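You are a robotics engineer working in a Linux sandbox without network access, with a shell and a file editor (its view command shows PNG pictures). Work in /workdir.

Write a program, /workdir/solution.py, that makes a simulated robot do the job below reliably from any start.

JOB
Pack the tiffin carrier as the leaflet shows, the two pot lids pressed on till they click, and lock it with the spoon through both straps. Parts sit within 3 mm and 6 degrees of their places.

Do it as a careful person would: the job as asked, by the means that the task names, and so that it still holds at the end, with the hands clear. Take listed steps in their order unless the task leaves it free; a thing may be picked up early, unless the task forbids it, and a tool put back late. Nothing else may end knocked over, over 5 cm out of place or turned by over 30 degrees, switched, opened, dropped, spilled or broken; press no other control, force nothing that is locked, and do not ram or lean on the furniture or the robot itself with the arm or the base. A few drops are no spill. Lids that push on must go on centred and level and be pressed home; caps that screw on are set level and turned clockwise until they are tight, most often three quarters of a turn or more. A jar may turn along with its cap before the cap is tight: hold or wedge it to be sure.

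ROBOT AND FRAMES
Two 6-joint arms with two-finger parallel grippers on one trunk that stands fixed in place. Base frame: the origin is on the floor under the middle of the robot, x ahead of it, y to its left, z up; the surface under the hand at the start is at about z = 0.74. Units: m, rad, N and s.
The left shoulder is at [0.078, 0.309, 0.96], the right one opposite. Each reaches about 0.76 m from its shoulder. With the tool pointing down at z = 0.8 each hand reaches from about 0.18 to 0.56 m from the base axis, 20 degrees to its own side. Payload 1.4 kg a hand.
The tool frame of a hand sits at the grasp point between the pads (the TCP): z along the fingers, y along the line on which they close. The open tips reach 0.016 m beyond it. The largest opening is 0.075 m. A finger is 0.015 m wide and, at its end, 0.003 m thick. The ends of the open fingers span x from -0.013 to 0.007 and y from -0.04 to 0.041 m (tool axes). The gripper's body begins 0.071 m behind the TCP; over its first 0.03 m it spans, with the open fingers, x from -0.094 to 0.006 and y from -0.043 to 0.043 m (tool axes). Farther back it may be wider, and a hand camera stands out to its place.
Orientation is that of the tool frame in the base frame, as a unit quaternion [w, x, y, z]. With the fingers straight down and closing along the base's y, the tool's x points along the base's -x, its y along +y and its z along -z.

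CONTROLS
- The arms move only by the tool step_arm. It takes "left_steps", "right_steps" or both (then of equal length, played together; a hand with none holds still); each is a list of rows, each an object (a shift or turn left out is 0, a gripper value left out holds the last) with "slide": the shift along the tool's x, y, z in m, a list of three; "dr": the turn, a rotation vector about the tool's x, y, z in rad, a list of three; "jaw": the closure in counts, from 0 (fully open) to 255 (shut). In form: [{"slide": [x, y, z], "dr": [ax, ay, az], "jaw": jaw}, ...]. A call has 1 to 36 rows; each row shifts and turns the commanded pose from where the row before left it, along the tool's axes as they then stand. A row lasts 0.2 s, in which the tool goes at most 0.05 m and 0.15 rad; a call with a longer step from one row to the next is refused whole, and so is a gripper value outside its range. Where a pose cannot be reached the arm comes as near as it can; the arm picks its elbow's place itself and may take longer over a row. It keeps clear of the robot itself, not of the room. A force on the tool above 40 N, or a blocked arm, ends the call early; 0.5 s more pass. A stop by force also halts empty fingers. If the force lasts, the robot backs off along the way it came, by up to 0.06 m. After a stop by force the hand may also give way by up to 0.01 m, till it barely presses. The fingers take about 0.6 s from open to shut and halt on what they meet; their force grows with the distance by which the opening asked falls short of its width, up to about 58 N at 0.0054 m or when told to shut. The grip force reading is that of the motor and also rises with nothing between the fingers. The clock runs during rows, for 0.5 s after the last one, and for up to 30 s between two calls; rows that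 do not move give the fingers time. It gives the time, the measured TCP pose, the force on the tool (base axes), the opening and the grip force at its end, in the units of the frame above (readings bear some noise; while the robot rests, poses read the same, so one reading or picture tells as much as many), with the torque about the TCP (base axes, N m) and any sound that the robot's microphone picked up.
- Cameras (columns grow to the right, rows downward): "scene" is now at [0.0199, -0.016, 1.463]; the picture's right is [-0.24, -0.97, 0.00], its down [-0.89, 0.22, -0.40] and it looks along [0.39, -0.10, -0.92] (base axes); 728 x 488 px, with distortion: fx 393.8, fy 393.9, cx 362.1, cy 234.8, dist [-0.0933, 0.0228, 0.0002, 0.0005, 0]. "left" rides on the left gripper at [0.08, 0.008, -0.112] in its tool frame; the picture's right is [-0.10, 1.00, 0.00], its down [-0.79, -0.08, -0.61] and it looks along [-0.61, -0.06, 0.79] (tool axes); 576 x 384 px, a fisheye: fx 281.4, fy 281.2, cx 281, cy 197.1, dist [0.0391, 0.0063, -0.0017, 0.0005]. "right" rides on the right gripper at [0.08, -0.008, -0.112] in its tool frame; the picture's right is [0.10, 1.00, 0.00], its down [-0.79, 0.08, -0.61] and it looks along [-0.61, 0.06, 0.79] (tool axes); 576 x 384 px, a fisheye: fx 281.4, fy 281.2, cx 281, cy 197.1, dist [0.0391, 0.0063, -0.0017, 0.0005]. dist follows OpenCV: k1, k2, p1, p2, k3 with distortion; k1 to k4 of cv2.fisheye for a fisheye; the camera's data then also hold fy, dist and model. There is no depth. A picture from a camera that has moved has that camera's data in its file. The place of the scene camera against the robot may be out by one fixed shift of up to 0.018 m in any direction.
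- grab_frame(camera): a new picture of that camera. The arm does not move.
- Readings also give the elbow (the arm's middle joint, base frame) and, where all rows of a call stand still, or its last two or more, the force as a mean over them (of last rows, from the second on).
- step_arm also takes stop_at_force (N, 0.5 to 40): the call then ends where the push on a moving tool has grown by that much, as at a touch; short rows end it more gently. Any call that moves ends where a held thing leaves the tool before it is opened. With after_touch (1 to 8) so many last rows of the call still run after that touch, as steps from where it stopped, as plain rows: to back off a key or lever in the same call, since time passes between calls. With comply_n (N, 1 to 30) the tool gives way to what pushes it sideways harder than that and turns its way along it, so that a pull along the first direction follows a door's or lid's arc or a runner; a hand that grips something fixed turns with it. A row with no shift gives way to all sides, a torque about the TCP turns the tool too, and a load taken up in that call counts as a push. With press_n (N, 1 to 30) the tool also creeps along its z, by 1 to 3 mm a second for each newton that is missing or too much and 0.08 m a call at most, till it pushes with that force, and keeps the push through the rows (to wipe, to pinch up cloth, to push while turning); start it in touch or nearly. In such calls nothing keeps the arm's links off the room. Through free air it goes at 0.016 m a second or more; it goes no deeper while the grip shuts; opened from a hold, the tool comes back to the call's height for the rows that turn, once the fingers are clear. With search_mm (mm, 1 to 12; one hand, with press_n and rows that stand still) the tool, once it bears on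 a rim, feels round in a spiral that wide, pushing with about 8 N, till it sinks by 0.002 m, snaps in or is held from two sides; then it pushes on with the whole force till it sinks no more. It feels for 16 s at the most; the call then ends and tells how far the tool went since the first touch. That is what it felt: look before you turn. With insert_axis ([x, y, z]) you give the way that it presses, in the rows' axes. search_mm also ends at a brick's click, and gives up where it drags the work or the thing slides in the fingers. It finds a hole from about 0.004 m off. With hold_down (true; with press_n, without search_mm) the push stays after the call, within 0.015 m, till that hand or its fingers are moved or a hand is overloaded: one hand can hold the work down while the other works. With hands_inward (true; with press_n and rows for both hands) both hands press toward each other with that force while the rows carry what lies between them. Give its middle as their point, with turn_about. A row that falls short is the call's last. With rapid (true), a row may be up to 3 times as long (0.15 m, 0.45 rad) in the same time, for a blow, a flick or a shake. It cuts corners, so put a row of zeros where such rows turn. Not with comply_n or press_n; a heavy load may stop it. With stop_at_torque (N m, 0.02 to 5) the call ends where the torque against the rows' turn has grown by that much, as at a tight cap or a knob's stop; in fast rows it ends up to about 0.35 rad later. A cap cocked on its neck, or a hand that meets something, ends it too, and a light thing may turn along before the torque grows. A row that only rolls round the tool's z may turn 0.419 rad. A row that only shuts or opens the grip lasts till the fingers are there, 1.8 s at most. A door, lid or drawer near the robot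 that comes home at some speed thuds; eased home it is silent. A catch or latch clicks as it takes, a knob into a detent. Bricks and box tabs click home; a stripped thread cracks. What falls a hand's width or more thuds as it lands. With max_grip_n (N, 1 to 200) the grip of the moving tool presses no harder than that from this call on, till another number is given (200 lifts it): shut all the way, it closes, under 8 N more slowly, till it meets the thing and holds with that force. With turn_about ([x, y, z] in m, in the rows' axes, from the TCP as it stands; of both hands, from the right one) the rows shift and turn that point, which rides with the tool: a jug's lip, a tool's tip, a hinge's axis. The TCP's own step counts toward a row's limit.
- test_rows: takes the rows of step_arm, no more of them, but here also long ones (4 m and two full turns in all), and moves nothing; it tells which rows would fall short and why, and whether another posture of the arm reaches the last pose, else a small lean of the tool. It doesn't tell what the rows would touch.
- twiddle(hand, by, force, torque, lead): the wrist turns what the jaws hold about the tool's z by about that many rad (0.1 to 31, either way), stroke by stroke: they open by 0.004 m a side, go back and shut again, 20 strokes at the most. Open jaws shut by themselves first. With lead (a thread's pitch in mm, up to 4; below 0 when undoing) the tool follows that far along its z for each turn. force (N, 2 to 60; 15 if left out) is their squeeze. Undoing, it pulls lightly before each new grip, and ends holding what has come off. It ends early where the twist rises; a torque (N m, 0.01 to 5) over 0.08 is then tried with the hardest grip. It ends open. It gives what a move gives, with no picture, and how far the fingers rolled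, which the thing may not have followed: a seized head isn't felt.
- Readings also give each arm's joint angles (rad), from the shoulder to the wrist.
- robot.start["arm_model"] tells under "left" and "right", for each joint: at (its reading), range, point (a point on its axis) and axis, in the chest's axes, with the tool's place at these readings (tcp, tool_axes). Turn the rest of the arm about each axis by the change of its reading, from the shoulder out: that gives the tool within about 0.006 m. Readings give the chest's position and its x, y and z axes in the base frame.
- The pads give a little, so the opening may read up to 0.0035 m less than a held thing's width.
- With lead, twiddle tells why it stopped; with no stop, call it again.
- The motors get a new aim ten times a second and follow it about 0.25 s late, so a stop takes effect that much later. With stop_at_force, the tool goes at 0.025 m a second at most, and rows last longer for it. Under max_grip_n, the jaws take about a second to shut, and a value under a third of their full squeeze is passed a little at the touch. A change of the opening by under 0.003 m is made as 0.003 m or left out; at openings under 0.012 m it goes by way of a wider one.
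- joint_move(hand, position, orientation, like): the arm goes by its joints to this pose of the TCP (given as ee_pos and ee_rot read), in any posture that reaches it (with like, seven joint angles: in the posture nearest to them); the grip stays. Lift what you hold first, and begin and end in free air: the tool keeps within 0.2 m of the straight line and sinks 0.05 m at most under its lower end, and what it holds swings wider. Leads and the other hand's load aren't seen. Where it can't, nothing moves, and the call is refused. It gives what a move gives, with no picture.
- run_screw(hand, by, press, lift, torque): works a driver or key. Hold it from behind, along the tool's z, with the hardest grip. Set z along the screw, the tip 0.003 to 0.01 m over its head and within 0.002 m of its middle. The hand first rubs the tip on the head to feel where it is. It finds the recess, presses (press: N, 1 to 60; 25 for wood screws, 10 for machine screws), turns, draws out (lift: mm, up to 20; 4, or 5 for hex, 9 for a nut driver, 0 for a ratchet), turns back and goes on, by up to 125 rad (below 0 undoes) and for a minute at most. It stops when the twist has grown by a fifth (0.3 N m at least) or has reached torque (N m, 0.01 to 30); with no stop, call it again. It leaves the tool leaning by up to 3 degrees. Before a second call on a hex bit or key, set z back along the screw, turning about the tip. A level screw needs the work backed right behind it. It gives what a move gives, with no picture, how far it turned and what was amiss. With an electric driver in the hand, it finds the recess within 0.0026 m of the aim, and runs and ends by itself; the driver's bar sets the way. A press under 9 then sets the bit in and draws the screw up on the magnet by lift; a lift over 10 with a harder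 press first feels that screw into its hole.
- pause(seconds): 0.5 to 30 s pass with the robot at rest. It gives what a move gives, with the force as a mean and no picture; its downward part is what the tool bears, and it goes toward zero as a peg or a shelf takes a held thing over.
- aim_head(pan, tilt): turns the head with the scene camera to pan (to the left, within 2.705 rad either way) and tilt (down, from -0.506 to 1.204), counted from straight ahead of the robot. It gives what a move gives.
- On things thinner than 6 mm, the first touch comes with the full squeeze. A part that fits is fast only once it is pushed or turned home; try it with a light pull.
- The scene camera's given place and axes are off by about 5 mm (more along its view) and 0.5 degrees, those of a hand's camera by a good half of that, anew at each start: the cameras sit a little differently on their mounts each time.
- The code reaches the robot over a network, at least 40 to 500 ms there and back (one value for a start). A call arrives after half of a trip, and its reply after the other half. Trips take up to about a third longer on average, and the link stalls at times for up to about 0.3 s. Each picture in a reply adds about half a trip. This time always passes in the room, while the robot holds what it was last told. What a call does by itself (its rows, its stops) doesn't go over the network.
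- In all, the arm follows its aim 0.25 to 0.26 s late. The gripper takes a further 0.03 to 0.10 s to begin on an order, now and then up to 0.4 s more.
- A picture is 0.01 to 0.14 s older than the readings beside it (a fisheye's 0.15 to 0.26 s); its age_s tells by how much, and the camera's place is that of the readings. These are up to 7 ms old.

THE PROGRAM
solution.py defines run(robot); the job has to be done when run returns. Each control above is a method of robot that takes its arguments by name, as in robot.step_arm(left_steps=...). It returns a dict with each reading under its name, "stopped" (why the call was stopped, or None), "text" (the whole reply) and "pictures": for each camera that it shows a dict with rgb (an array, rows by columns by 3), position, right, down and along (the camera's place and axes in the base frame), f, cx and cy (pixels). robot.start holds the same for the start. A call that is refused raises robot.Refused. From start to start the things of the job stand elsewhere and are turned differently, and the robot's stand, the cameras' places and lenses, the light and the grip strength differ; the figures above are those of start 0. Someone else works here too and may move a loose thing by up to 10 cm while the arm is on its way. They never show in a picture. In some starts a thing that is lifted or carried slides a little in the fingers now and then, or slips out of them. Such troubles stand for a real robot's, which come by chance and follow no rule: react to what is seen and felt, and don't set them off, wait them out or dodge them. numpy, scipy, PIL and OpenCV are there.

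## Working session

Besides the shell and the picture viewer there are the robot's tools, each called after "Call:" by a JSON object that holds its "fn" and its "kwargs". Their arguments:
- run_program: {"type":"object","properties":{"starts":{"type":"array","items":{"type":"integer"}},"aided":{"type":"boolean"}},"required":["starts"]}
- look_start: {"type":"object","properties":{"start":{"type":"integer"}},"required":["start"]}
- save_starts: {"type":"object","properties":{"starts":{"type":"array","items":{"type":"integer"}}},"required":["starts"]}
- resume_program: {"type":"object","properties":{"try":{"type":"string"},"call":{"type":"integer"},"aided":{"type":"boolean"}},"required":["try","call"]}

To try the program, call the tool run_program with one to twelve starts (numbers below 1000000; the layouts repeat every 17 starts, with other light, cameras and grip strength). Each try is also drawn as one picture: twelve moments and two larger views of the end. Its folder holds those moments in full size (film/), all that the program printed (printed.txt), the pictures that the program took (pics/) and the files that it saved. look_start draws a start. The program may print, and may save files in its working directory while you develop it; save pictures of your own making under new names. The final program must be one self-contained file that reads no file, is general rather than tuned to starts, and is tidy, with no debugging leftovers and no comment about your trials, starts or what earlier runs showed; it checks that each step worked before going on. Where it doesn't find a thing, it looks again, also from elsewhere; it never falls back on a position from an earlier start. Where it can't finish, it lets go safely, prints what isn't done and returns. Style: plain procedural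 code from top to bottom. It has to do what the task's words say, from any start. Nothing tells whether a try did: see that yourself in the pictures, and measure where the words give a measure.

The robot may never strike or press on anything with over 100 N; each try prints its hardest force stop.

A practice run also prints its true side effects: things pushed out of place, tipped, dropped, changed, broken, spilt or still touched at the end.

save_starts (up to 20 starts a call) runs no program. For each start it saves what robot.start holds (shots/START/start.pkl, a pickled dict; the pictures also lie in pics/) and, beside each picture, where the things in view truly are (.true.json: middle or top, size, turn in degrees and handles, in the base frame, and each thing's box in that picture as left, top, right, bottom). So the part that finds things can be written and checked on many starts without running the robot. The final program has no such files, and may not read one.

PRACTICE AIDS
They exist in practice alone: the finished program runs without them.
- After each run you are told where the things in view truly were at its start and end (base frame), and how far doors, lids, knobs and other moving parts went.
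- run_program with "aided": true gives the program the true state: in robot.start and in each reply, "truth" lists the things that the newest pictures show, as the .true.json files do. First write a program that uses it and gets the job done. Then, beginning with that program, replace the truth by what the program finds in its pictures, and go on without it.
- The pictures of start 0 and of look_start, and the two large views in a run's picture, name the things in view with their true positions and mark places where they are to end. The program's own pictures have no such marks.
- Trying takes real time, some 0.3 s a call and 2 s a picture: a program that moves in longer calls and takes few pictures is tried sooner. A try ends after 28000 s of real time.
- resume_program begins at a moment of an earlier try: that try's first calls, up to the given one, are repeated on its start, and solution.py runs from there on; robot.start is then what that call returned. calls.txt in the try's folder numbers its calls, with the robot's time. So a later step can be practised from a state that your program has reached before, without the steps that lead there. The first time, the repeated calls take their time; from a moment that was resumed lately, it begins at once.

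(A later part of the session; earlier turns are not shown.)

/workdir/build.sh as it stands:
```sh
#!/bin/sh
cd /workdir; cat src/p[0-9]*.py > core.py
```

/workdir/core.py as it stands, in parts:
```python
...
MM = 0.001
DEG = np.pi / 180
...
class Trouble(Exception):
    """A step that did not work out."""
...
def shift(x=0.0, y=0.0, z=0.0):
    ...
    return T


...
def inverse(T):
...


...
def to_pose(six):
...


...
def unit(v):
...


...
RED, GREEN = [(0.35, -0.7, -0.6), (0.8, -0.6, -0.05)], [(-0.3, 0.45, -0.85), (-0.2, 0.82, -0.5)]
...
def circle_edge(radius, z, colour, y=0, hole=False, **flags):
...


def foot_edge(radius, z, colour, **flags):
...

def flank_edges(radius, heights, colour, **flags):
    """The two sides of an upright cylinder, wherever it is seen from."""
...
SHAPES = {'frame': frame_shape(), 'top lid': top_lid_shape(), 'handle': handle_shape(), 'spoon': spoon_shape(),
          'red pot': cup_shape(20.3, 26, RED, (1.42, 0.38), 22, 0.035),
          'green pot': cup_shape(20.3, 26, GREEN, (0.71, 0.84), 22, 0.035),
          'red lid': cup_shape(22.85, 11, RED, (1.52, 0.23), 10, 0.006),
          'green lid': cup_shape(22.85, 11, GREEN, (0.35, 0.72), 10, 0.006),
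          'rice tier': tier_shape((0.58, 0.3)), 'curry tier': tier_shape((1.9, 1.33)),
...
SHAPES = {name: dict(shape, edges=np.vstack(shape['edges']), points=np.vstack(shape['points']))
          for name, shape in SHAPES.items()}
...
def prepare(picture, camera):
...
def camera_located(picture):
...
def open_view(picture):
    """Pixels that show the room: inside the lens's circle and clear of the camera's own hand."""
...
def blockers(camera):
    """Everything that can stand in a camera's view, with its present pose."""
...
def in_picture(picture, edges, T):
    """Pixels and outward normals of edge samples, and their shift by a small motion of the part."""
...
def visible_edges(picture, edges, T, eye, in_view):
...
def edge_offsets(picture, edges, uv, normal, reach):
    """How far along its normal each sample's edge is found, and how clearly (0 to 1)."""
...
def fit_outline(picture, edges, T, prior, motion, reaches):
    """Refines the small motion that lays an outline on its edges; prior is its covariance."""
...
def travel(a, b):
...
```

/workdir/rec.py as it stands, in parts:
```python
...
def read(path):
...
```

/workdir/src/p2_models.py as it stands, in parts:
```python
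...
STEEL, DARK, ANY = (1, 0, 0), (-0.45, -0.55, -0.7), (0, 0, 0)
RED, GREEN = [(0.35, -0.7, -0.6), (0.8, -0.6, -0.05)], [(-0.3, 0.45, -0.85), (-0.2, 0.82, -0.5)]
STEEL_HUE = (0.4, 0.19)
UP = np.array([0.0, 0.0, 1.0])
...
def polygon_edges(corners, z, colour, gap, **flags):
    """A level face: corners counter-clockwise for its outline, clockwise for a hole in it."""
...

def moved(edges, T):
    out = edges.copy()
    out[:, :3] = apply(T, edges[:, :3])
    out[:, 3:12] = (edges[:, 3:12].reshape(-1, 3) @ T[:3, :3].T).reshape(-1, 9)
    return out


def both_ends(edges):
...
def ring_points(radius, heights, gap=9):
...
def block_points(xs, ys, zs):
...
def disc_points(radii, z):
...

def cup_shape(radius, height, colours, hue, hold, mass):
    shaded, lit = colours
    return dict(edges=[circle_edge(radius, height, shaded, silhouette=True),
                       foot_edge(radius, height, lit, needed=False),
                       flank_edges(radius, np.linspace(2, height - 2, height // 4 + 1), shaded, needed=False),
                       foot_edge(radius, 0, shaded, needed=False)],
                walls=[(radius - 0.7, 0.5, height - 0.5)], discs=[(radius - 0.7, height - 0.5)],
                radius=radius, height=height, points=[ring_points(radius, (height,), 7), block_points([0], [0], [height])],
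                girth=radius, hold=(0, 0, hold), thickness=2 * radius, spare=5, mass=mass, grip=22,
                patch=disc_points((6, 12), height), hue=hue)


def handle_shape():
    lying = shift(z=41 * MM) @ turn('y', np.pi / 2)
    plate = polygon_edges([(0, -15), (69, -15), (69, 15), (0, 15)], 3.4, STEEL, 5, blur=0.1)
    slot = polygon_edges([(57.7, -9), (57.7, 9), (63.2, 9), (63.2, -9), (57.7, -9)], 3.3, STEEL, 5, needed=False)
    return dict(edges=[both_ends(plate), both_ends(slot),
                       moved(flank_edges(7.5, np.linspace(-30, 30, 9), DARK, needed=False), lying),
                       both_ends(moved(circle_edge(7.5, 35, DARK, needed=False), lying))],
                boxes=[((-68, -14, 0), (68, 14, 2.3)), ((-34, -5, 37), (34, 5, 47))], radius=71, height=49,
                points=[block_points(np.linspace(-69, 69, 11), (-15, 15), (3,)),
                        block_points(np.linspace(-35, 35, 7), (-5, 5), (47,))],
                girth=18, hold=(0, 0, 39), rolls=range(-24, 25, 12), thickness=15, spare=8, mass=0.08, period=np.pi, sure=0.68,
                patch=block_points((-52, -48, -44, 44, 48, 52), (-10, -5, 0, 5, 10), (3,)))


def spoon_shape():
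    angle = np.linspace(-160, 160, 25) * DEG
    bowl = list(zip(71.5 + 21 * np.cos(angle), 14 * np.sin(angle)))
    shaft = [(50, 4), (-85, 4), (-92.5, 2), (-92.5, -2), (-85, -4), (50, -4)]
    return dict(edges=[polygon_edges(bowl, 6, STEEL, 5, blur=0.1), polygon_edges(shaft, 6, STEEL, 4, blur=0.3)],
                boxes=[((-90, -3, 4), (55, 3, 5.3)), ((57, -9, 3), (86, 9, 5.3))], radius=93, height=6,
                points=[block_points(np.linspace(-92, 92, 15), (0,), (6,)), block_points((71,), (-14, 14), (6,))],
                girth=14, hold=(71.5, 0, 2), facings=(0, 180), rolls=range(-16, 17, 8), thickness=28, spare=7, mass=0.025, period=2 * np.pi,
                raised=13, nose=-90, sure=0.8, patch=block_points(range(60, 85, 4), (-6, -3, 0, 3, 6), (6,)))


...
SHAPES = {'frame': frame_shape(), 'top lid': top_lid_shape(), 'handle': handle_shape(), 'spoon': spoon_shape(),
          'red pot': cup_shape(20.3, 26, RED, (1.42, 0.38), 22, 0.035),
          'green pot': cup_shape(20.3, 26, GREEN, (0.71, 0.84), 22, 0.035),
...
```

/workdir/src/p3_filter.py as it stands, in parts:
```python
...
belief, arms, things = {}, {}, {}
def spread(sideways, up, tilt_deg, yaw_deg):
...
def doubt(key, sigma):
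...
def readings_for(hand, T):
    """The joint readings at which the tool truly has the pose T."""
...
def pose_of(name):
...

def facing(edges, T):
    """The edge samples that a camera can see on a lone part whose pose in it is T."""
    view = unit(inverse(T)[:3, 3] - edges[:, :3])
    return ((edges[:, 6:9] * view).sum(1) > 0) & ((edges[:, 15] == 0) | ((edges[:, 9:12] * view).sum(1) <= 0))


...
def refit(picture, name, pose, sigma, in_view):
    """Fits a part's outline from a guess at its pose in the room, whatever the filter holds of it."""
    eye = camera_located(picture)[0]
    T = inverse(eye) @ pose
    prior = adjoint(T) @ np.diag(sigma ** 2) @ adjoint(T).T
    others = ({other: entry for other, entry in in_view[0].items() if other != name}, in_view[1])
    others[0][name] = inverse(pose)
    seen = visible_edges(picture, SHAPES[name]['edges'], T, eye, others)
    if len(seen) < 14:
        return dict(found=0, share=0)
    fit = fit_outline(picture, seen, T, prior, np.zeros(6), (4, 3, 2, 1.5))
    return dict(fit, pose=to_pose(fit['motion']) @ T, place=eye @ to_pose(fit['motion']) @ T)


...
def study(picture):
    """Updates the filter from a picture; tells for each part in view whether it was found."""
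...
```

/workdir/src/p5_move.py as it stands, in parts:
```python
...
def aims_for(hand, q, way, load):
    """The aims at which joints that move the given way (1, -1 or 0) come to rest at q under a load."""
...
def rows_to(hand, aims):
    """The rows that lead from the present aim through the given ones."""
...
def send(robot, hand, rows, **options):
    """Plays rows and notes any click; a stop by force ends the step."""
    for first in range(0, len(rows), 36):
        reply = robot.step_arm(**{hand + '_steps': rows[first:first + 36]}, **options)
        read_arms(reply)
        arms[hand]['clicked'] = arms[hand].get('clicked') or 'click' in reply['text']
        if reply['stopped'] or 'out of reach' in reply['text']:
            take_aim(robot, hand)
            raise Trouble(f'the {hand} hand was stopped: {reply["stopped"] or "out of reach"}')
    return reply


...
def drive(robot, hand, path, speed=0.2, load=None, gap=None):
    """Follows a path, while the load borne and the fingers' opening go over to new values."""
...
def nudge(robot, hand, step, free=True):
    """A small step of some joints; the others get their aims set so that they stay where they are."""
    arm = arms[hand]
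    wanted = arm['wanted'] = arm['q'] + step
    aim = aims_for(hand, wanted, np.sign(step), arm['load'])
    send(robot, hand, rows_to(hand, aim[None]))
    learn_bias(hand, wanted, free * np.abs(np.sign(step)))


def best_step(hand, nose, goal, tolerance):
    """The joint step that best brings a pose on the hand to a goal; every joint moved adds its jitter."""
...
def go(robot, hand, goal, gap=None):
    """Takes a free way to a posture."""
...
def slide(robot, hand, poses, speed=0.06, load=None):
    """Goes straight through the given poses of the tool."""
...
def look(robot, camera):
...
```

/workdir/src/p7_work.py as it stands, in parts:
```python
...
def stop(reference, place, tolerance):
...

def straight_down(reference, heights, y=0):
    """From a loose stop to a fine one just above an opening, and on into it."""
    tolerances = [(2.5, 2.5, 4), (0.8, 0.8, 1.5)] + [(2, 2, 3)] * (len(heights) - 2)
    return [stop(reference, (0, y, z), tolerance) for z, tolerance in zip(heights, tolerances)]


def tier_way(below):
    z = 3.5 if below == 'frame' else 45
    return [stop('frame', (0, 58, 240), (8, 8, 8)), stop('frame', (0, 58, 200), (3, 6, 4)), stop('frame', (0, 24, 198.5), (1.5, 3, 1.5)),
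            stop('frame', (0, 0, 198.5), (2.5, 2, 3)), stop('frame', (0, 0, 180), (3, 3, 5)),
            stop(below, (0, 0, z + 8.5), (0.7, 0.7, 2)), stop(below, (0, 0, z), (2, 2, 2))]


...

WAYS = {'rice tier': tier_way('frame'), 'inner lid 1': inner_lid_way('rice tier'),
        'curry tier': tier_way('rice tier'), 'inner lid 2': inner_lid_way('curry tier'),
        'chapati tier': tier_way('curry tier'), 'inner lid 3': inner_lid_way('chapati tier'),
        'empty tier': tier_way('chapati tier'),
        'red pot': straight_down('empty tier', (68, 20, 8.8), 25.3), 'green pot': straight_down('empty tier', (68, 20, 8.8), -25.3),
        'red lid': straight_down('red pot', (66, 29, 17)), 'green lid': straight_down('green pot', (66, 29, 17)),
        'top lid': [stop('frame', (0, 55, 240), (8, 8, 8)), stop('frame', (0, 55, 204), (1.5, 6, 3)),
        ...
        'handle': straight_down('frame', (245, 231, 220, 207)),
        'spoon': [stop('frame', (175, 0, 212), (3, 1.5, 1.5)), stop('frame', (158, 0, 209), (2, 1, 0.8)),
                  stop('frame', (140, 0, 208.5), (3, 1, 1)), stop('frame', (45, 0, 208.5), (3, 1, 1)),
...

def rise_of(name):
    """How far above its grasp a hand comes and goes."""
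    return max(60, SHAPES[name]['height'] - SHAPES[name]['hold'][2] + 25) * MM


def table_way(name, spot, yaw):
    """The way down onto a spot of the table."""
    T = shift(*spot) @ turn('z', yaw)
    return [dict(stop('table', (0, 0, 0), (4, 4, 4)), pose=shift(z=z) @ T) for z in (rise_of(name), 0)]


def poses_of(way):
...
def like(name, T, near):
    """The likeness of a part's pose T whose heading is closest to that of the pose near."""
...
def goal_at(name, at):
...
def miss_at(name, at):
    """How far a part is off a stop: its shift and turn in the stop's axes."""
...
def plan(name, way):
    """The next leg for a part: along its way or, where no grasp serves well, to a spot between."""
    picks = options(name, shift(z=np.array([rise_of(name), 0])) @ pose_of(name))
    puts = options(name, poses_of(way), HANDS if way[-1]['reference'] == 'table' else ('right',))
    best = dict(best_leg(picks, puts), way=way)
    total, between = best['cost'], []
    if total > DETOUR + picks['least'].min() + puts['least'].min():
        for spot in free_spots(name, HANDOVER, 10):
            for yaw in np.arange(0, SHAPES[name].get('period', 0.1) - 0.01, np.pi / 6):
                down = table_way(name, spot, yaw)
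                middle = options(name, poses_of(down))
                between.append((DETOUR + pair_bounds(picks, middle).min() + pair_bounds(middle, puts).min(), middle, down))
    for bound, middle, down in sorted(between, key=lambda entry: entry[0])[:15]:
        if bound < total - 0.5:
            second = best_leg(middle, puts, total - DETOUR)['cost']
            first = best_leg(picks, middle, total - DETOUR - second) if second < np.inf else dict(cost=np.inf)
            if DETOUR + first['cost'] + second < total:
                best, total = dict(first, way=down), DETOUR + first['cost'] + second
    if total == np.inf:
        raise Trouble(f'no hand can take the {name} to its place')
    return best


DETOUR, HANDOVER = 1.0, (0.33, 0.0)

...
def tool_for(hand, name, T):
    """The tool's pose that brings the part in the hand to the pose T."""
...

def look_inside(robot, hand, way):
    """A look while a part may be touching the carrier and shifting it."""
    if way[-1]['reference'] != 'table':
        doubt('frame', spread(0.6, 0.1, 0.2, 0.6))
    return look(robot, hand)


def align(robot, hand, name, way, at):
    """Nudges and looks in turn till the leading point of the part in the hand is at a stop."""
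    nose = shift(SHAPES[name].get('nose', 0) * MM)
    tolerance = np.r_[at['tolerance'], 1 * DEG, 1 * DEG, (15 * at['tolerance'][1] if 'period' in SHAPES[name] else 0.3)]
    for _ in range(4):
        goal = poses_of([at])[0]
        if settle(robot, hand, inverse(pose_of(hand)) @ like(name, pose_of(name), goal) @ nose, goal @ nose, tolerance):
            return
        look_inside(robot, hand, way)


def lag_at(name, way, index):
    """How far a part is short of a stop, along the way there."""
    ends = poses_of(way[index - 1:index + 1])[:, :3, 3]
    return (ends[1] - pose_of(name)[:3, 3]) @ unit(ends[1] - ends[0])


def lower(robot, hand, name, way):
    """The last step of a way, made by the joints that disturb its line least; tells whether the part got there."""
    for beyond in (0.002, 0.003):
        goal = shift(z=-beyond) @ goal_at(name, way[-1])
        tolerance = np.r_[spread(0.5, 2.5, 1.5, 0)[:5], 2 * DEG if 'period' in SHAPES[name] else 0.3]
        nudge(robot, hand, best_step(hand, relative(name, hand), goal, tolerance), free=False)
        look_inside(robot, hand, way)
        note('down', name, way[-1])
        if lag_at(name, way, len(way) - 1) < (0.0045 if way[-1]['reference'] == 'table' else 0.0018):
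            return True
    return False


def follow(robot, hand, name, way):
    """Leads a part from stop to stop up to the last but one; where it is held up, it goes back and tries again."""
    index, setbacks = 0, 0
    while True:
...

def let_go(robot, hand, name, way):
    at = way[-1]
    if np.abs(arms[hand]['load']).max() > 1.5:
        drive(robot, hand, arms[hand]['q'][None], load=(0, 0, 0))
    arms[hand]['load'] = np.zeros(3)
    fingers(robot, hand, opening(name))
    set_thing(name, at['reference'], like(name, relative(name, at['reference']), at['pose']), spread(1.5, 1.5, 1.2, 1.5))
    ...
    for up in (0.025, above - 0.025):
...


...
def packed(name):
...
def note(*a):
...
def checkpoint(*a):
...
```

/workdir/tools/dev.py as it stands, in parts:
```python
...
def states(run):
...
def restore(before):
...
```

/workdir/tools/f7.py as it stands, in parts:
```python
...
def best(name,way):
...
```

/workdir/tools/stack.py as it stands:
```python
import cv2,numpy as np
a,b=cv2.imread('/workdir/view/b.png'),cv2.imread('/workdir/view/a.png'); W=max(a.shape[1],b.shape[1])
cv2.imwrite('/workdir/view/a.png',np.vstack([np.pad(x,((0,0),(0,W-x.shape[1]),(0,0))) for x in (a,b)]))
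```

View /workdir/view/a.png

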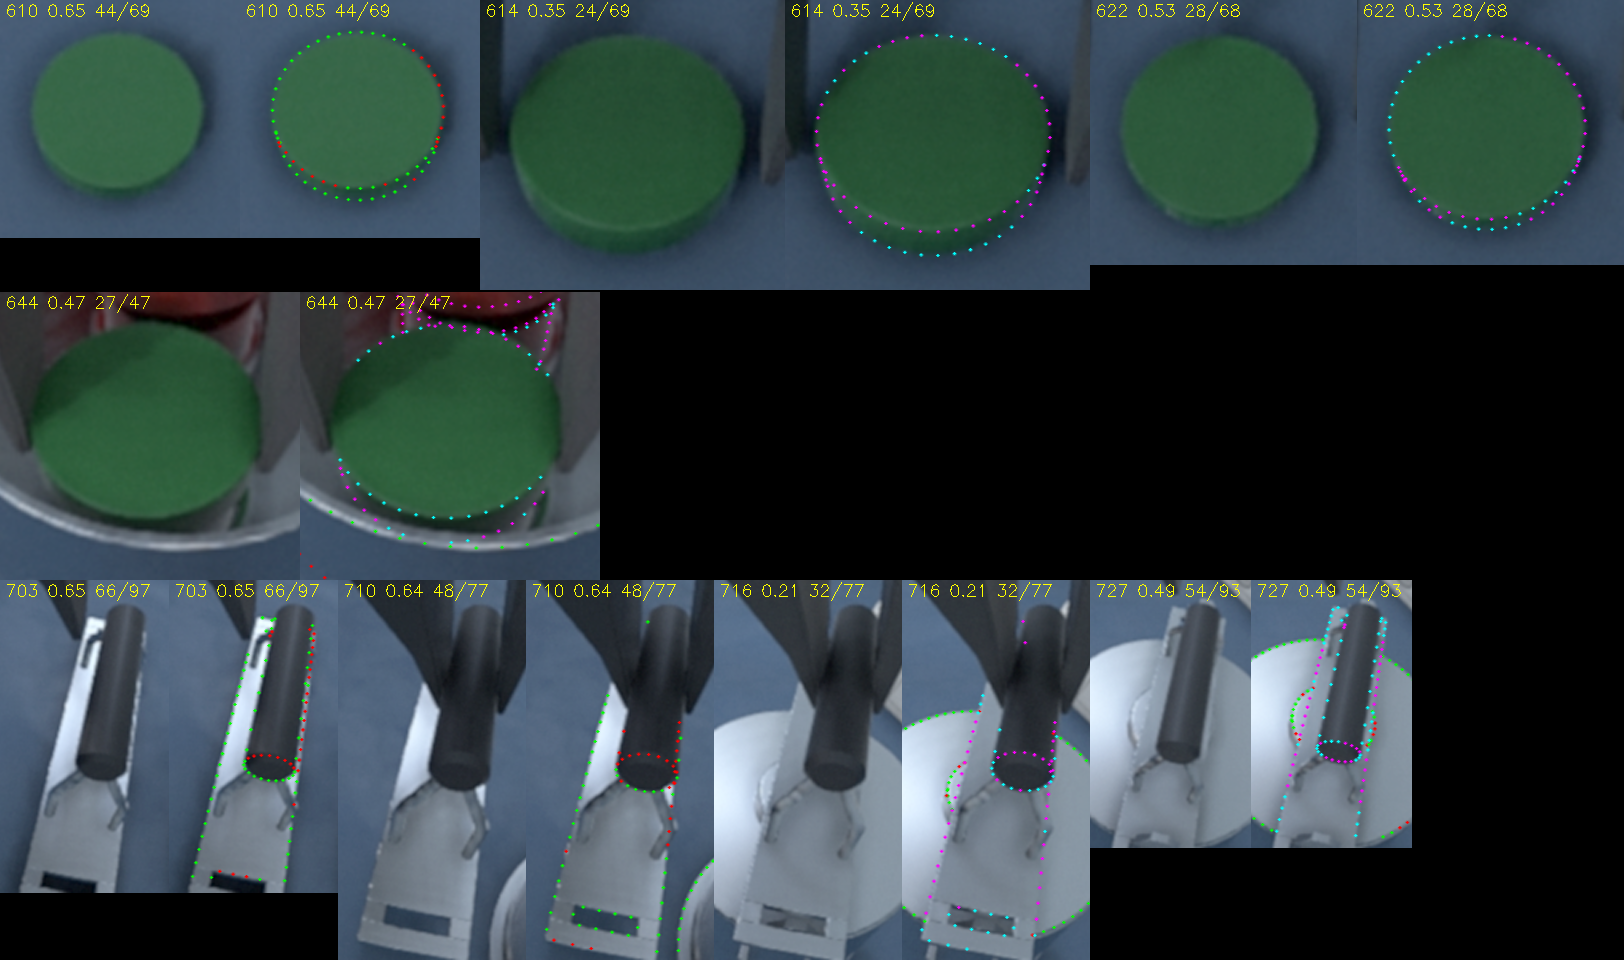

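```bash
cd /workdir/tools && cat m2.py; cat m3.py; cat c3.py
```

```text
"""median offsets of edge groups, by scale. usage: m2.py kind runs..."""
from dev import *
import collections
G={'tier':(TIERS,{'lug in':lambda:both_ends(both_sides(line_edge((58,9.8,48),(65,9.8,48),5,UP,(0,-1,0),STEEL))),
 'lug out':lambda:both_ends(both_sides(line_edge((58,12.2,48),(65,12.2,48),5,UP,(0,1,0),STEEL))),
 'lug end':lambda:both_ends(both_sides(line_edge((66,10.5,48),(66,11.5,48),2,UP,(1,0,0),STEEL))),
 'foot':lambda:foot_edge(56.2,5,ANY),'flank':lambda:flank_edges(56.2,(12,20,28,36),ANY)}),
 'lid':(INNER_LIDS,{'rim':lambda:circle_edge(52.2,2.4,STEEL),'ktop':lambda:circle_edge(8.9,13.1,DARK,silhouette=True),'kflank':lambda:flank_edges(8.9,(5,8.5,12),DARK),'kfoot':lambda:foot_edge(8.9,2.4,DARK)}),
 'frame':(('frame',),{'rim':lambda:circle_edge(61.8,3.3,STEEL)})}
names,groups=G[sys.argv[1]]; groups={k:g() for k,g in groups.items()}
acc=collections.defaultdict(list)
for run in sys.argv[2:]:
    for n,cam,pic,before,res in states(run):
        restore(before); p=prepare(pic,cam); p['clear']=open_view(p); eye=camera_located(p)[0]; iv=None
        for name,(T,good,share,car) in res.items():
            if name not in names or not good or share<0.75: continue
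            iv=iv or blockers(cam)
            for g,E in groups.items():
                E=visible_edges(p,E,T,eye,iv)
                if len(E)<2: continue
                uv,nr,J,sl=in_picture(p,E,T); sc=np.linalg.norm(J[:,:3],axis=1)*MM
                off,cl=edge_offsets(p,E,uv,nr,3)
                for s,o,c in zip(sc,off,cl):
                    if c>0.9: acc[(g,int(np.digitize(s,(0.8,1.2,1.7,2.3,3))))].append((s,o))
for k in sorted(acc):
    a=np.array(acc[k]); print(k,len(a),'px/mm %.2f'%a[:,0].mean(),'offset px %.2f'%np.median(a[:,1]),'mm %.2f'%np.median(a[:,1]/a[:,0]),'mad %.2f'%np.median(np.abs(a[:,1]-np.median(a[:,1]))))
"""re-study logged pictures from their saved priors"""
from dev import *
run=sys.argv[1]; lo,hi=(int(sys.argv[2]),int(sys.argv[3])) if len(sys.argv)>3 else (0,1e9); t=time.time();k=0
for n,cam,pic,before,res in states(run):
    restore(before)
    held=[a for a in things if things[a]['carrier']==cam]
    if not held or not lo<=n<=hi: continue
    print(n,end=' '); v=study(prepare(pic,cam)); k+=1
    if held[0] in v and not v[held[0]]['good']: print('bad',held[0],round(v[held[0]]['share'],2))
print('time',(time.time()-t)/k)
from dev import *
def report(tr):
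    out=[]
    for n in SHAPES:
        if n not in things: out.append(f'{n}:MISSING'); continue
        T=pose_of(n); c=[k for k in tr if k[:9]==n[:9]]; k=min(c,key=lambda k:np.linalg.norm(T[:2,3]-tr[k][:2,3]))
        d=np.linalg.norm(T[:2,3]-tr[k][:2,3]); dy=wrap(heading(T)-heading(tr[k]),SHAPES[n].get('period',1e-9))/DEG
        if d>0.025 or abs(dy)>4: out.append(f'{n}:{d*1e3:.0f}mm,{dy:.0f}deg')
    return out
for s in eval(sys.argv[1]):
    begin_belief(); arms.clear(); tr=truth_list(layout(s)); pics=[]; ims=[]
    def no(offers):
        global bad
        bad=[]
        for w,n,T,f in offers:
            d=min(np.linalg.norm(T[:2,3]-tr[k][:2,3]) for k in tr if k[:9]==n[:9])
            if f and d>0.03 and w>0.5 and not any(np.linalg.norm(T[:2,3]-v[:2,3])<0.04 for v in tr.values()): bad.append(f'{n}@{T[0,3]:.2f},{T[1,3]:.2f}:{w:.2f}')
    C.note_offers=no; en=enter
    def en2(p,n,T): ent.append(n[:3]+n[-1]); en(p,n,T)
    C.enter=en2
    for p in survey_pictures(f'0*_start{s}' if len(sys.argv)<3 else f'{sys.argv[2]}_start{s}'):
        t0=time.time(); ent=[]
        if p['camera']!='scene': study_fingers(p)
        v=study(p); add_hues(p); search(p,v,[n for n in SHAPES if n not in things or n in v])
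        print(s,p['camera'],f'{time.time()-t0:.1f}s','bad',[n for n in v if not v[n]['good']],'new',*ent,'|',*report(tr),'| false',*bad)
        im=p['rgb'][:,:,::-1].copy(); im[(p['table']>0)]//=4; im[p['clear']==0]=(60,0,60); ims.append(cv2.resize(im,(576,384)))
    sheet(ims,1740)
```

```bash
cd /workdir/tools && cat > m4.py <<'EOF'
"""cup outlines: offsets by group and colour vector"""
from dev import *
import collections
VEC={'red':{'sh':RED[0],'lit':RED[1],'chr':(0.8,-0.45,-0.35)},'green':{'sh':GREEN[0],'lit':GREEN[1],'chr':(-0.45,0.8,-0.35),'gb':(-0.1,0.75,-0.65)}}
acc=collections.defaultdict(list)
for run in sys.argv[1:]:
    for n,cam,pic,before,res in states(run):
        if cam=='scene': continue
        restore(before); p=prepare(pic,cam); p['clear']=open_view(p); eye=camera_located(p)[0]; iv=None
        for name,(T,good,share,car) in res.items():
            if name.split()[0] not in VEC: continue
            if np.linalg.norm(T[:3,3])>0.3: continue
            where={'table':'table','left':'hand','right':'hand'}.get(car,'seated')
            if name.endswith('lid') and where=='seated': continue
            iv=iv or blockers(cam); R,H=SHAPES[name]['radius'],SHAPES[name]['height']
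            for vn,v in VEC[name.split()[0]].items():
                G={'far':circle_edge(R,H,v,silhouette=True),'near':foot_edge(R,H,v),'flank':flank_edges(R,np.linspace(2,H-2,H//3),v),'foot':foot_edge(R,0,v)}
                E=np.vstack([G['far'],G['near'] if name.endswith('pot') else G['foot']]); E=visible_edges(p,E,T,eye,iv)
                if len(E)<14: continue
                pr=np.zeros((6,6)); ray=unit(T[:3,3]); pr[:3,:3]=(np.eye(3)-np.outer(ray,ray))*(1.5*MM)**2
                f=fit_outline(p,E,T,pr,np.zeros(6),(5,4,3)); T2=to_pose(f['motion'])@T
                for g,E in G.items():
                    E=visible_edges(p,E,T2,eye,iv)
                    if len(E)<2: continue
                    uv,nr,J,sl=in_picture(p,E,T2); sc=np.linalg.norm(J[:,:3],axis=1)*MM
                    off,cl=edge_offsets(p,E,uv,nr,3)
                    acc[(name,where,g,vn)]+=list(zip(sc,off,cl))
last=None
for k in sorted(acc):
    a=np.array(acc[k]); b=a[a[:,2]>0.5]
    if k[:3]!=last: print('\n',*k[:3],len(a),'%.1fpx/mm'%a[:,0].mean(),end=': '); last=k[:3]
    if len(b)>3: m=np.median(b[:,1]); print(f"{k[3]} c{a[:,2].mean():.2f} o{m:+.2f} s{np.percentile(np.abs(b[:,1]-m),80):.2f} |",end=' ')
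EOF
export OMP_NUM_THREADS=1; python m4.py 017 015_start32
```

```text
 green lid hand far 176 1.9px/mm: chr c0.83 o-0.05 s0.31 | gb c0.69 o-0.04 s0.27 | lit c0.76 o+0.02 s0.34 | sh c0.63 o-0.08 s0.35 | 
 green lid hand flank 2 2.0px/mm: 
 green lid hand foot 127 2.0px/mm: chr c0.35 o+0.03 s0.38 | gb c0.35 o-0.03 s0.23 | lit c0.37 o+0.02 s0.34 | sh c0.73 o-0.09 s1.52 | 
 green lid hand near 160 2.2px/mm: chr c0.27 o+1.08 s1.01 | gb c0.31 o+0.87 s1.50 | lit c0.24 o+1.15 s1.23 | sh c0.64 o+0.78 s2.01 | 
 green lid table far 218 1.7px/mm: chr c0.92 o-0.50 s0.29 | gb c0.96 o-0.52 s0.30 | lit c0.97 o-0.46 s0.30 | sh c0.65 o-0.58 s0.41 | 
 green lid table flank 42 1.7px/mm: chr c0.96 o-0.22 s0.55 | gb c0.97 o-0.25 s0.53 | lit c0.99 o-0.17 s0.50 | sh c0.67 o-1.48 s1.28 | 
 green lid table foot 141 1.7px/mm: chr c0.63 o-0.69 s0.79 | gb c0.79 o-0.66 s0.50 | lit c0.70 o-0.64 s1.01 | sh c0.82 o-0.63 s0.85 | 
 green lid table near 142 1.8px/mm: chr c0.55 o+0.38 s1.17 | gb c0.59 o+0.47 s1.04 | lit c0.65 o+0.36 s0.77 | sh c0.45 o+1.22 s1.88 | 
 green pot hand far 197 1.9px/mm: chr c0.44 o+0.18 s0.47 | gb c0.78 o+0.03 s0.34 | lit c0.42 o+0.15 s0.40 | sh c0.95 o-0.16 s0.47 | 
 green pot hand flank 50 1.8px/mm: chr c0.28 o-0.29 s0.74 | gb c0.39 o-0.23 s0.65 | lit c0.35 o-0.19 s0.86 | sh c0.64 o-1.40 s1.32 | 
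 green pot hand foot 188 1.8px/mm: chr c0.54 o-0.09 s1.44 | gb c0.64 o-0.24 s1.27 | lit c0.56 o+0.02 s1.44 | sh c0.83 o-0.60 s1.18 | 
 green pot hand near 164 2.2px/mm: chr c0.20 o+0.42 s0.29 | gb c0.22 o+0.25 s0.35 | lit c0.21 o+0.41 s0.31 | sh c0.32 o-0.13 s1.93 | 
 green pot seated far 336 1.5px/mm: chr c0.33 o+0.19 s0.73 | gb c0.33 o-0.09 s0.78 | lit c0.35 o+0.04 s0.58 | sh c0.27 o-0.42 s1.71 | 
 green pot seated flank 257 1.5px/mm: chr c0.23 o+0.05 s2.42 | gb c0.26 o-0.88 s1.75 | lit c0.23 o-0.08 s1.61 | sh c0.63 o-1.74 s3.38 | 
 green pot seated foot 205 1.4px/mm: chr c0.10 o+1.63 s1.63 | sh c0.62 o+2.11 s1.66 | 
 green pot seated near 342 1.7px/mm: chr c0.42 o+0.07 s0.56 | gb c0.45 o-0.14 s0.68 | lit c0.42 o+0.06 s0.66 | sh c0.80 o-0.24 s1.07 | 
 green pot table far 671 1.7px/mm: chr c0.76 o+0.08 s0.35 | gb c0.96 o-0.12 s0.42 | lit c0.85 o+0.01 s0.37 | sh c0.98 o-0.45 s0.71 | 
 green pot table flank 362 1.6px/mm: chr c0.66 o-0.51 s0.72 | gb c0.77 o-0.77 s0.79 | lit c0.70 o-0.56 s0.81 | sh c0.80 o-1.54 s1.19 | 
 green pot table foot 372 1.6px/mm: chr c0.27 o-0.92 s0.55 | gb c0.36 o-0.92 s0.67 | lit c0.29 o-0.87 s0.55 | sh c0.53 o-1.52 s1.04 | 
 green pot table near 476 1.8px/mm: chr c0.39 o+0.15 s0.67 | gb c0.54 o-0.11 s0.57 | lit c0.59 o+0.02 s0.48 | sh c0.41 o-0.35 s1.72 | 
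 red lid hand far 264 2.0px/mm: chr c0.99 o-0.17 s0.49 | lit c0.89 o-0.12 s0.64 | sh c0.97 o-0.05 s0.42 | 
 red lid hand flank 76 2.0px/mm: chr c0.96 o+0.44 s0.61 | lit c0.89 o+0.53 s0.98 | sh c1.00 o+0.20 s0.33 | 
 red lid hand foot 145 1.9px/mm: chr c0.94 o-0.50 s0.97 | lit c0.78 o-0.63 s1.16 | sh c0.99 o-0.25 s0.92 | 
 red lid hand near 146 2.1px/mm: chr c0.94 o+0.60 s0.88 | lit c0.80 o+0.39 s0.86 | sh c0.94 o+0.56 s1.06 | 
 red lid table far 226 1.3px/mm: chr c1.00 o-0.34 s0.27 | lit c1.00 o-0.34 s0.27 | sh c0.94 o-0.46 s0.46 | 
 red lid table flank 45 1.3px/mm: chr c1.00 o-0.19 s0.56 | lit c1.00 o-0.11 s0.45 | sh c1.00 o-0.57 s0.78 | 
 red lid table foot 146 1.3px/mm: chr c1.00 o-0.46 s0.34 | lit c0.94 o-0.46 s0.38 | sh c1.00 o-0.51 s0.50 | 
 red lid table near 151 1.4px/mm: chr c0.95 o+0.26 s0.56 | lit c0.96 o+0.32 s0.44 | sh c0.60 o+0.51 s1.22 | 
 red pot hand far 1820 2.0px/mm: chr c0.97 o-0.32 s0.58 | lit c0.72 o-0.09 s0.46 | sh c1.00 o-0.83 s0.73 | 
 red pot hand flank 755 1.9px/mm: chr c0.29 o-0.64 s2.43 | lit c0.23 o-0.69 s1.62 | sh c0.69 o-0.56 s3.18 | 
 red pot hand foot 1398 1.9px/mm: chr c0.29 o-1.18 s1.34 | lit c0.27 o-1.04 s1.23 | sh c0.74 o-0.65 s2.36 | 
 red pot hand near 1640 2.2px/mm: chr c0.81 o-0.36 s0.58 | lit c0.68 o-0.11 s0.49 | sh c0.88 o-0.90 s0.76 | 
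 red pot seated far 235 1.5px/mm: chr c0.72 o+0.09 s0.70 | lit c0.71 o+0.17 s0.73 | sh c0.64 o-0.32 s1.39 | 
 red pot seated flank 186 1.5px/mm: chr c0.54 o-0.11 s2.11 | lit c0.48 o-0.13 s1.48 | sh c0.86 o-0.70 s2.40 | 
 red pot seated foot 112 1.4px/mm: chr c0.44 o+0.69 s1.51 | lit c0.21 o-0.06 s1.75 | sh c0.65 o+0.39 s1.98 | 
 red pot seated near 210 1.6px/mm: chr c0.59 o+0.05 s0.58 | lit c0.57 o+0.14 s0.50 | sh c0.73 o-0.10 s0.94 | 
 red pot table far 703 1.7px/mm: chr c1.00 o-0.07 s0.41 | lit c0.99 o+0.05 s0.39 | sh c1.00 o-0.50 s0.45 | 
 red pot table flank 410 1.7px/mm: chr c0.91 o-0.78 s0.95 | lit c0.92 o-0.59 s0.77 | sh c0.83 o-1.95 s1.04 | 
 red pot table foot 458 1.6px/mm: chr c0.73 o-1.29 s0.57 | lit c0.74 o-1.17 s0.54 | sh c0.61 o-1.68 s1.01 | 
 red pot table near 495 1.8px/mm: chr c0.71 o+0.03 s0.42 | lit c0.66 o+0.17 s0.45 | sh c0.57 o-0.57 s0.89 | 
```

```bash
cd /workdir && cat > tools/ed.py <<'EOF'
def sub(f,a,b):
    f='/workdir/src/'+f; s=open(f).read(); assert s.count(a)==1,(f,s.count(a),a); open(f,'w').write(s.replace(a,b))
def between(f,a,z,b):
    """replaces from a up to (not including) z"""
    f='/workdir/src/'+f; s=open(f).read(); assert s.count(a)==1,(f,s.count(a),a); i=s.index(a); j=s.index(z,i+1) if z else len(s); open(f,'w').write(s[:i]+b+s[j:])
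EOF
cd tools && python - <<'EOF'
from ed import *
f='p2_models.py'
sub(f,"RED, GREEN = [(0.35, -0.7, -0.6), (0.8, -0.6, -0.05)], [(-0.3, 0.45, -0.85), (-0.2, 0.82, -0.5)]","RED, GREEN = (1.4, -1.0, -0.2), (-0.4, 1.7, -1.1)")
between(f,"def cup_shape(","def handle_shape",'''def cup_shape(radius, height, edges, hue, hold, mass):
    return dict(edges=edges, walls=[(radius - 0.7, 0.5, height - 0.5)], discs=[(radius - 0.7, height - 0.5)],
                radius=radius, height=height, points=[ring_points(radius, (height,), 7), block_points([0], [0], [height])],
                girth=radius, hold=(0, 0, hold), thickness=2 * radius, spare=5, mass=mass, grip=32,
                patch=disc_points((6, 12), height), hue=hue)


def pot_shape(colour, hue):
    return cup_shape(20.3, 26, [circle_edge(20.3, 26, colour)], hue, 22, 0.035)


def pot_lid_shape(colour, hue):
    edges = [circle_edge(22.6, 11, colour, silhouette=True), flank_edges(22.7, (2, 5.5, 9), colour, needed=False),
             foot_edge(22.6, 0, colour, needed=False)]
    return cup_shape(22.8, 11, edges, hue, 10, 0.006)


''')
between(f,"          'red pot': cup_shape(","          'rice tier'",'''          'red pot': pot_shape(RED, (1.42, 0.38)), 'green pot': pot_shape(GREEN, (0.71, 0.84)),
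          'red lid': pot_lid_shape(RED, (1.52, 0.23)), 'green lid': pot_lid_shape(GREEN, (0.35, 0.72)),
''')
sub(f,'''def moved(edges, T):''','''def plate_edges(top, thickness):
    """The silhouette of a plate with the given top face, before a background of any brightness."""
    top = top.copy()
    top[:, 12:16] = 0, 0, 0, 1
    foot = moved(top, shift(z=-thickness * MM))
    foot[:, 6:9], foot[:, 9:12] = top[:, 9:12], -UP
    return np.vstack([top, foot])


def moved(edges, T):''')
between(f,"    return dict(edges=[both_ends(plate), both_ends(slot),","                points=[block_points(np.linspace(-69",'''    bar = [moved(flank_edges(7.5, np.linspace(-30, 30, 9), DARK, needed=False), lying),
           both_ends(moved(circle_edge(7.5, 35, DARK, silhouette=True, needed=False), lying))]
    return dict(edges=[both_ends(plate), both_ends(slot), *bar],
                aloft=np.vstack([both_ends(plate_edges(plate, 3.2)), both_ends(slot * (np.arange(18) != 12)), *bar]),
                boxes=[((-68, -14, 0.5), (68, 14, 2.3)), ((-34, -6, 35), (34, 6, 47))], radius=71, height=49,
''')
sub(f,'''    return dict(edges=[polygon_edges(bowl, 6, STEEL, 5, blur=0.1), polygon_edges(shaft, 6, STEEL, 4, blur=0.3)],
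''','''    bowl, shaft = polygon_edges(bowl, 6, STEEL, 5, blur=0.1), polygon_edges(shaft, 6, STEEL, 4, blur=0.3)
    return dict(edges=[bowl, shaft], aloft=np.vstack([bowl * (np.arange(18) != 12), plate_edges(shaft, 2.5)]),
''')
f='p3_filter.py'
sub(f,'''def facing(edges, T):''','''def outline_of(name):
    on_table = name not in things or things[name]['carrier'] == 'table'
    return SHAPES[name]['edges' if on_table or 'aloft' not in SHAPES[name] else 'aloft']


def facing(edges, T):''')
s=open('/workdir/src/'+f).read().replace("SHAPES[name]['edges'], ","outline_of(name), "); open('/workdir/src/'+f,'w').write(s)
f='p5_move.py'
sub(f,"arms[hand].get('clicked') or 'click' in reply['text']","arms[hand].get('clicked') or any(word in reply.get('heard', '') for word in ('snap', 'click'))")
sub(f,'''    aim = aims_for(hand, wanted, np.sign(step), arm['load'])
    send(robot, hand, rows_to(hand, aim[None]))
''','''    goals = np.linspace(arm['q'], wanted, int(travel(arm['q'], wanted) / 0.012) + 2)[1:]
    send(robot, hand, rows_to(hand, aims_for(hand, goals, np.sign(step), arm['load'])))
''')
f='p7_work.py'
between(f,"def straight_down(","def tier_way",'''def straight_down(reference, heights, y=0, short=1.8):
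    """From a loose stop to a fine one just above an opening, and on into it."""
    tolerances = [(2.5, 2.5, 4), (0.8, 0.8, 1.5)] + [(2, 2, 3)] * (len(heights) - 3) + [(2, 2, short)]
    return [stop(reference, (0, y, z), tolerance) for z, tolerance in zip(heights, tolerances)]


def spoon_way():
    """Fine stops just before each strap, and short steps all along."""
    xs = (156.5, 146.5, 125, 103, 81, 59, 36, 25.5, 14)
    return [stop('frame', (178, 0, 212), (3, 1.5, 1.5))] + [
        stop('frame', (x, 0, 208.5), (1.2, 0.7, 0.6) if x in (156.5, 36) else (2.5, 1.2, 1.2)) for x in xs]


''')
sub(f,"stop(below, (0, 0, z), (2, 2, 2))","stop(below, (0, 0, z), (2, 2, 1.8))")
sub(f,"straight_down('red pot', (66, 29, 17)), 'green lid': straight_down('green pot', (66, 29, 17)),","straight_down('red pot', (66, 29.5, 19), short=3),\n        'green lid': straight_down('green pot', (66, 29.5, 19), short=3),")
between(f,"        'spoon': [stop('frame', (175","def rise_of","        'spoon': spoon_way()}\n\n\n")
sub(f,'''    return [dict(stop('table', (0, 0, 0), (4, 4, 4)), pose=shift(z=z) @ T) for z in (rise_of(name), 0)]''',
'''    drop = max(0, 10 - SHAPES[name]['hold'][2]) * MM
    return [dict(stop('table', (0, 0, 0), (4, 4, 4.5)), pose=shift(z=z) @ T) for z in (rise_of(name), drop)]''')
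sub(f,"    total, between = best['cost'], []\n","    total, between, DETOUR = best['cost'], [], 4 if name == 'spoon' else 1\n")
sub(f,"DETOUR, HANDOVER = 1.0, (0.33, 0.0)","HANDOVER = (0.33, 0.0)")
between(f,"def look_inside(","def let_go",'''def look_inside(robot, hand, way):
    """A look while a part may be touching the carrier and shifting it; the spoon may even tip it."""
    if way[-1]['reference'] != 'table':
        doubt('frame', spread(0.6, 0.1, 0.2, 0.6) + (0, 0, 0, 0, 0.6 * DEG * (way is WAYS['spoon']), 0))
    return look(robot, hand)


def nose_of(name):
    return shift(SHAPES[name].get('nose', 0) * MM)


def step_toward(hand, name, goal, tolerance, looseness=1):
    """The joint step that brings the leading point of the part in the hand to where it is at the pose goal."""
    nose, slender = nose_of(name), 0.5 if name == 'spoon' else 1
    turns = np.array([1 * DEG, 1 * DEG, max(0.8 * DEG, 15 * tolerance[1]) if 'period' in SHAPES[name] else 0.3])
    return best_step(hand, inverse(pose_of(hand)) @ like(name, pose_of(name), goal) @ nose, goal @ nose,
                     np.r_[tolerance, turns * slender * looseness])


def align(robot, hand, name, way, at):
    """Nudges and looks in turn till the part in the hand is at a stop."""
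    for _ in range(4):
        for count in range(4):
            step = step_toward(hand, name, poses_of([at])[0], at['tolerance'])
            if not step.any():
                break
            nudge(robot, hand, step)
        if count == 0:
            return
        look_inside(robot, hand, way)


def advance(robot, hand, name, way, start, end, last):
    """Goes from one stop to the next, if near by the joints that keep the line best; tells whether the part got there."""
    for beyond in (0.002 * last, 0.003):
        a, b = poses_of([start, end])
        line = unit((inverse(b) @ a)[:3, 3])
        goal = b @ shift(*-beyond * line)
        if np.linalg.norm(goal[:3, 3] - pose_of(name)[:3, 3]) > 0.026:
            slide(robot, hand, [tool_for(hand, name, like(name, goal, pose_of(name)))])
        else:
            nudge(robot, hand, step_toward(hand, name, goal, (0.5 + 2 * line ** 2) * MM, 1.5), free=False)
        look_inside(robot, hand, way)
        note('step', name, end)
        if miss_at(name, end)[:3] @ line < max(end['tolerance'] @ line ** 2, 0 if last else 0.004):
            return True
    return False


TAPS = [(0, 0), (1.3, 0), (0, -1.3), (-1.3, 0), (0, 1.3), (1.8, -1.8), (1.8, 1.8), (-1.8, 1.8), (-1.8, -1.8), (0, 0)]


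def follow(robot, hand, name, way):
    """Leads a part from stop to stop; where it is held up, it goes back and tries a little to the side."""
    offset = np.zeros(3)
    for index in range(len(way) - 1):
        a, b = poses_of(way[index:index + 2])
        across = np.delete(np.eye(3), np.argmax(np.abs(inverse(b) @ a)[:3, 3]), 0)
        for aside in offset + np.array(TAPS) * MM @ across:
            start, end = [dict(at, pose=at['pose'] @ shift(*aside)) for at in way[index:index + 2]]
            align(robot, hand, name, way, start)
            note('aligned', name, way[index])
            if index == len(way) - 2 or name == 'spoon' and index == 1:
                checkpoint(robot, name + ' hover')
            if advance(robot, hand, name, way, start, end, index == len(way) - 2):
                offset = aside
                break
            note('BLOCKED', name, end)
            slide(robot, hand, [tool_for(hand, name, goal_at(name, start))])
            look_inside(robot, hand, way)
        else:
            raise Trouble(f'the {name} does not go in')


def put(robot, hand, name, way, end):
    """Takes the part in the hand along its way; end is the likeness in which it is to arrive."""
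    go(robot, hand, readings_for(hand, tool_for(hand, name, like(name, poses_of(way)[0], end))))
    verdict = look_inside(robot, hand, way)
    if way[-1]['reference'] != 'table' and not any(verdict[part]['good'] for part in verdict if part == 'frame' or packed(part)):
        raise Trouble('the carrier is not where it was')
    follow(robot, hand, name, way)
    if 'pot' in way[-1]['reference']:
        press(robot, hand, name, way)


def press(robot, hand, name, way):
    """Presses a pot's lid harder and harder, till it clicks."""
    arms[hand]['clicked'] = False
    for force in (8, 14, 19, 24, 29, 34):
        drive(robot, hand, arms[hand]['q'][None], 0.02, (0, 0, force))
        note(f'press {force}', name, way[-1])
        if arms[hand]['clicked']:
            return
    raise Trouble(f'the {name} does not click')


''')
EOF
cd .. && ./build.sh && cd tools && python - <<'EOF'
from dev import *
L=read('/workdir/runs/017_start32/log.pkl')
print([(k,o[k]) for n,a,o in L for k in o if 'hear' in k])
EOF
cat > m5.py <<'EOF'
"""re-study logged pictures; shares of chosen parts"""
from dev import *
import collections
run=sys.argv[1]; names=sys.argv[2].split(','); acc=collections.defaultdict(list)
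for n,cam,pic,before,res in states(run):
    if not any(k in res for k in names): continue
    restore(before); v=study(prepare(pic,cam))
    for k in names:
        if k in v and (cam=='scene' or np.linalg.norm(v[k]['pose'][:3,3])<0.3): acc[k,things[k]['carrier'],cam=='scene'].append(f"{n}:{v[k]['share']:.1f}{'' if v[k]['good'] else '!'}")
for k in acc: print(k,' '.join(acc[k][:24]))
EOF
export OMP_NUM_THREADS=1; python m5.py 017 "red pot,green pot,red lid,green lid,handle,spoon"
```

```text
[('heard', 'snap')]
   SLIP green lid 18 25 [ 2.4  0.1  0.1 -1.1 11.4  0.1]
   SLIP green lid 16 22 [ 4.9  0.5 -3.5 -0.2  6.8  0. ]
('red pot', 'table', True) 437:0.8 462:0.7
('green pot', 'table', True) 437:1.0 517:0.9 539:0.9
('red lid', 'table', True) 437:1.0 462:1.0 517:1.0 539:1.0 566:1.0
('green lid', 'table', True) 437:1.0 462:1.0 517:1.0 539:1.0 566:1.0 607:1.0 617:1.0 618:1.0 625:1.0 626:1.0
('handle', 'table', True) 437:1.0 462:1.0 517:1.0 539:1.0 566:1.0 607:1.0 617:1.0 618:1.0 625:1.0 626:1.0 665:1.0 699:1.0
('spoon', 'table', True) 437:1.0 462:1.0 539:1.0 566:1.0 617:1.0 618:1.0 625:1.0 626:1.0 665:1.0 699:1.0 728:1.0
('red pot', 'table', False) 440:0.9 442:0.8 444:0.6 447:0.7 459:0.9 461:0.9 466:1.0 468:1.0 471:1.0 473:1.0
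('green pot', 'table', False) 440:1.0 442:1.0 444:0.9 447:0.9 449:1.0 452:1.0 520:1.0 522:0.9 524:0.7 536:0.8 538:0.9 543:1.0 545:0.9 547:0.8
('red pot', 'left', False) 449:0.5! 452:0.6 454:0.5! 456:0.7
('handle', 'table', False) 454:1.0 459:0.9 461:0.9 466:1.0 468:1.0 471:1.0 473:0.9 475:0.9 478:0.9 531:1.0 536:0.9 538:0.9 543:1.0 545:0.9 547:0.8 549:0.7 552:1.0 560:1.0 568:0.9 570:0.8 572:0.8 574:0.8 577:0.9 646:1.0
('red pot', 'right', False) 475:1.0 478:0.9 480:0.7 482:0.7 484:1.0 488:1.0 490:1.0 495:0.9 498:1.0 500:0.7 502:0.8 504:0.7 506:0.9 509:0.9 511:0.8
('red pot', 'empty tier', False) 514:1.0 516:1.0 554:0.5! 556:0.6 558:0.7 560:0.6 563:0.6 565:0.9 646:0.4! 648:0.4! 650:0.5! 652:0.1! 654:0.1! 656:0.6! 662:0.4! 664:0.1!
('green pot', 'left', False) 526:0.6 529:0.5! 531:0.6 533:0.6
('red pot', 'empty tier', True) 539:0.8 566:0.8 617:0.1! 625:0.1! 626:0.1!
('green pot', 'right', False) 549:0.8 552:0.8 554:0.6 556:1.0 558:1.0 560:0.8
('green pot', 'empty tier', False) 563:0.9 565:0.9 580:0.4! 582:0.5! 584:0.5! 586:0.6 588:0.7 590:0.8 592:0.8 594:0.7 596:0.6 598:0.7 600:0.6 604:0.6 606:0.6 640:0.4! 642:0.3! 644:0.1! 646:0.1! 656:0.1! 658:0.0! 662:0.2! 664:0.2! 682:0.2!
('green pot', 'empty tier', True) 566:0.8 617:0.8 618:0.8 625:0.8 626:0.8 665:0.3!
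('red lid', 'table', False) 568:1.0 570:1.0 572:1.0
('red lid', 'right', False) 574:0.9 577:1.0 580:1.0 582:1.0 584:1.0 586:0.9 588:0.8 590:0.8 592:0.9 594:0.9 596:0.8 598:0.8 600:0.7
('red lid', 'red pot', False) 604:0.9 606:0.8 640:0.2! 642:0.1! 644:0.1! 646:0.0! 648:0.0! 650:0.0! 652:0.0! 654:0.0! 656:0.0! 658:0.1! 662:0.1! 664:0.2! 682:0.1!
('green lid', 'table', False) 610:1.0 612:1.0 614:1.0 620:1.0 622:1.0 628:1.0 630:1.0 632:1.0
('red lid', 'red pot', True) 617:0.4! 618:0.5! 625:0.4! 626:0.4! 665:0.6
('green lid', 'right', False) 634:1.0 637:1.0 640:1.0 642:1.0 644:0.6 646:1.0 648:1.0 650:1.0 652:1.0 654:1.0 656:1.0
('green lid', 'green pot', False) 662:0.7 664:0.8 682:0.2! 684:0.1!
('green lid', 'green pot', True) 665:0.4!
('spoon', 'table', False) 667:1.0 669:1.0 671:1.0 675:1.0 677:1.0 730:1.0 732:1.0 734:1.0 736:1.0 738:1.0
('handle', 'right', False) 707:0.9 710:0.8 712:0.6 714:0.7 716:0.5! 718:0.6 720:0.7 722:0.8
('handle', 'frame', False) 725:0.6 727:0.5!
('handle', 'frame', True) 728:0.9 758:0.9
('spoon', 'right', False) 740:1.0 743:1.0 746:1.0 748:1.0 750:1.0 752:1.0 754:1.0 760:1.0 762:1.0 764:1.0 766:1.0 768:1.0 770:1.0 772:1.0 774:1.0 776:1.0 778:1.0 780:1.0 782:1.0 784:1.0 786:1.0 788:1.0 790:1.0 792:1.0
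```

```bash
cd /workdir/tools && python z1.py 017 "red pot" 444 449 554 b x2.2; cp ../view/a.png ../view/b.png; python z1.py 017 "handle" 712 716 720 727 b x2.0; python stack.py; cp ../view/a.png ../view/b.png; python z1.py 017 "red lid" 640 664 b x2.5; python stack.py
```

```text
(no output)
```

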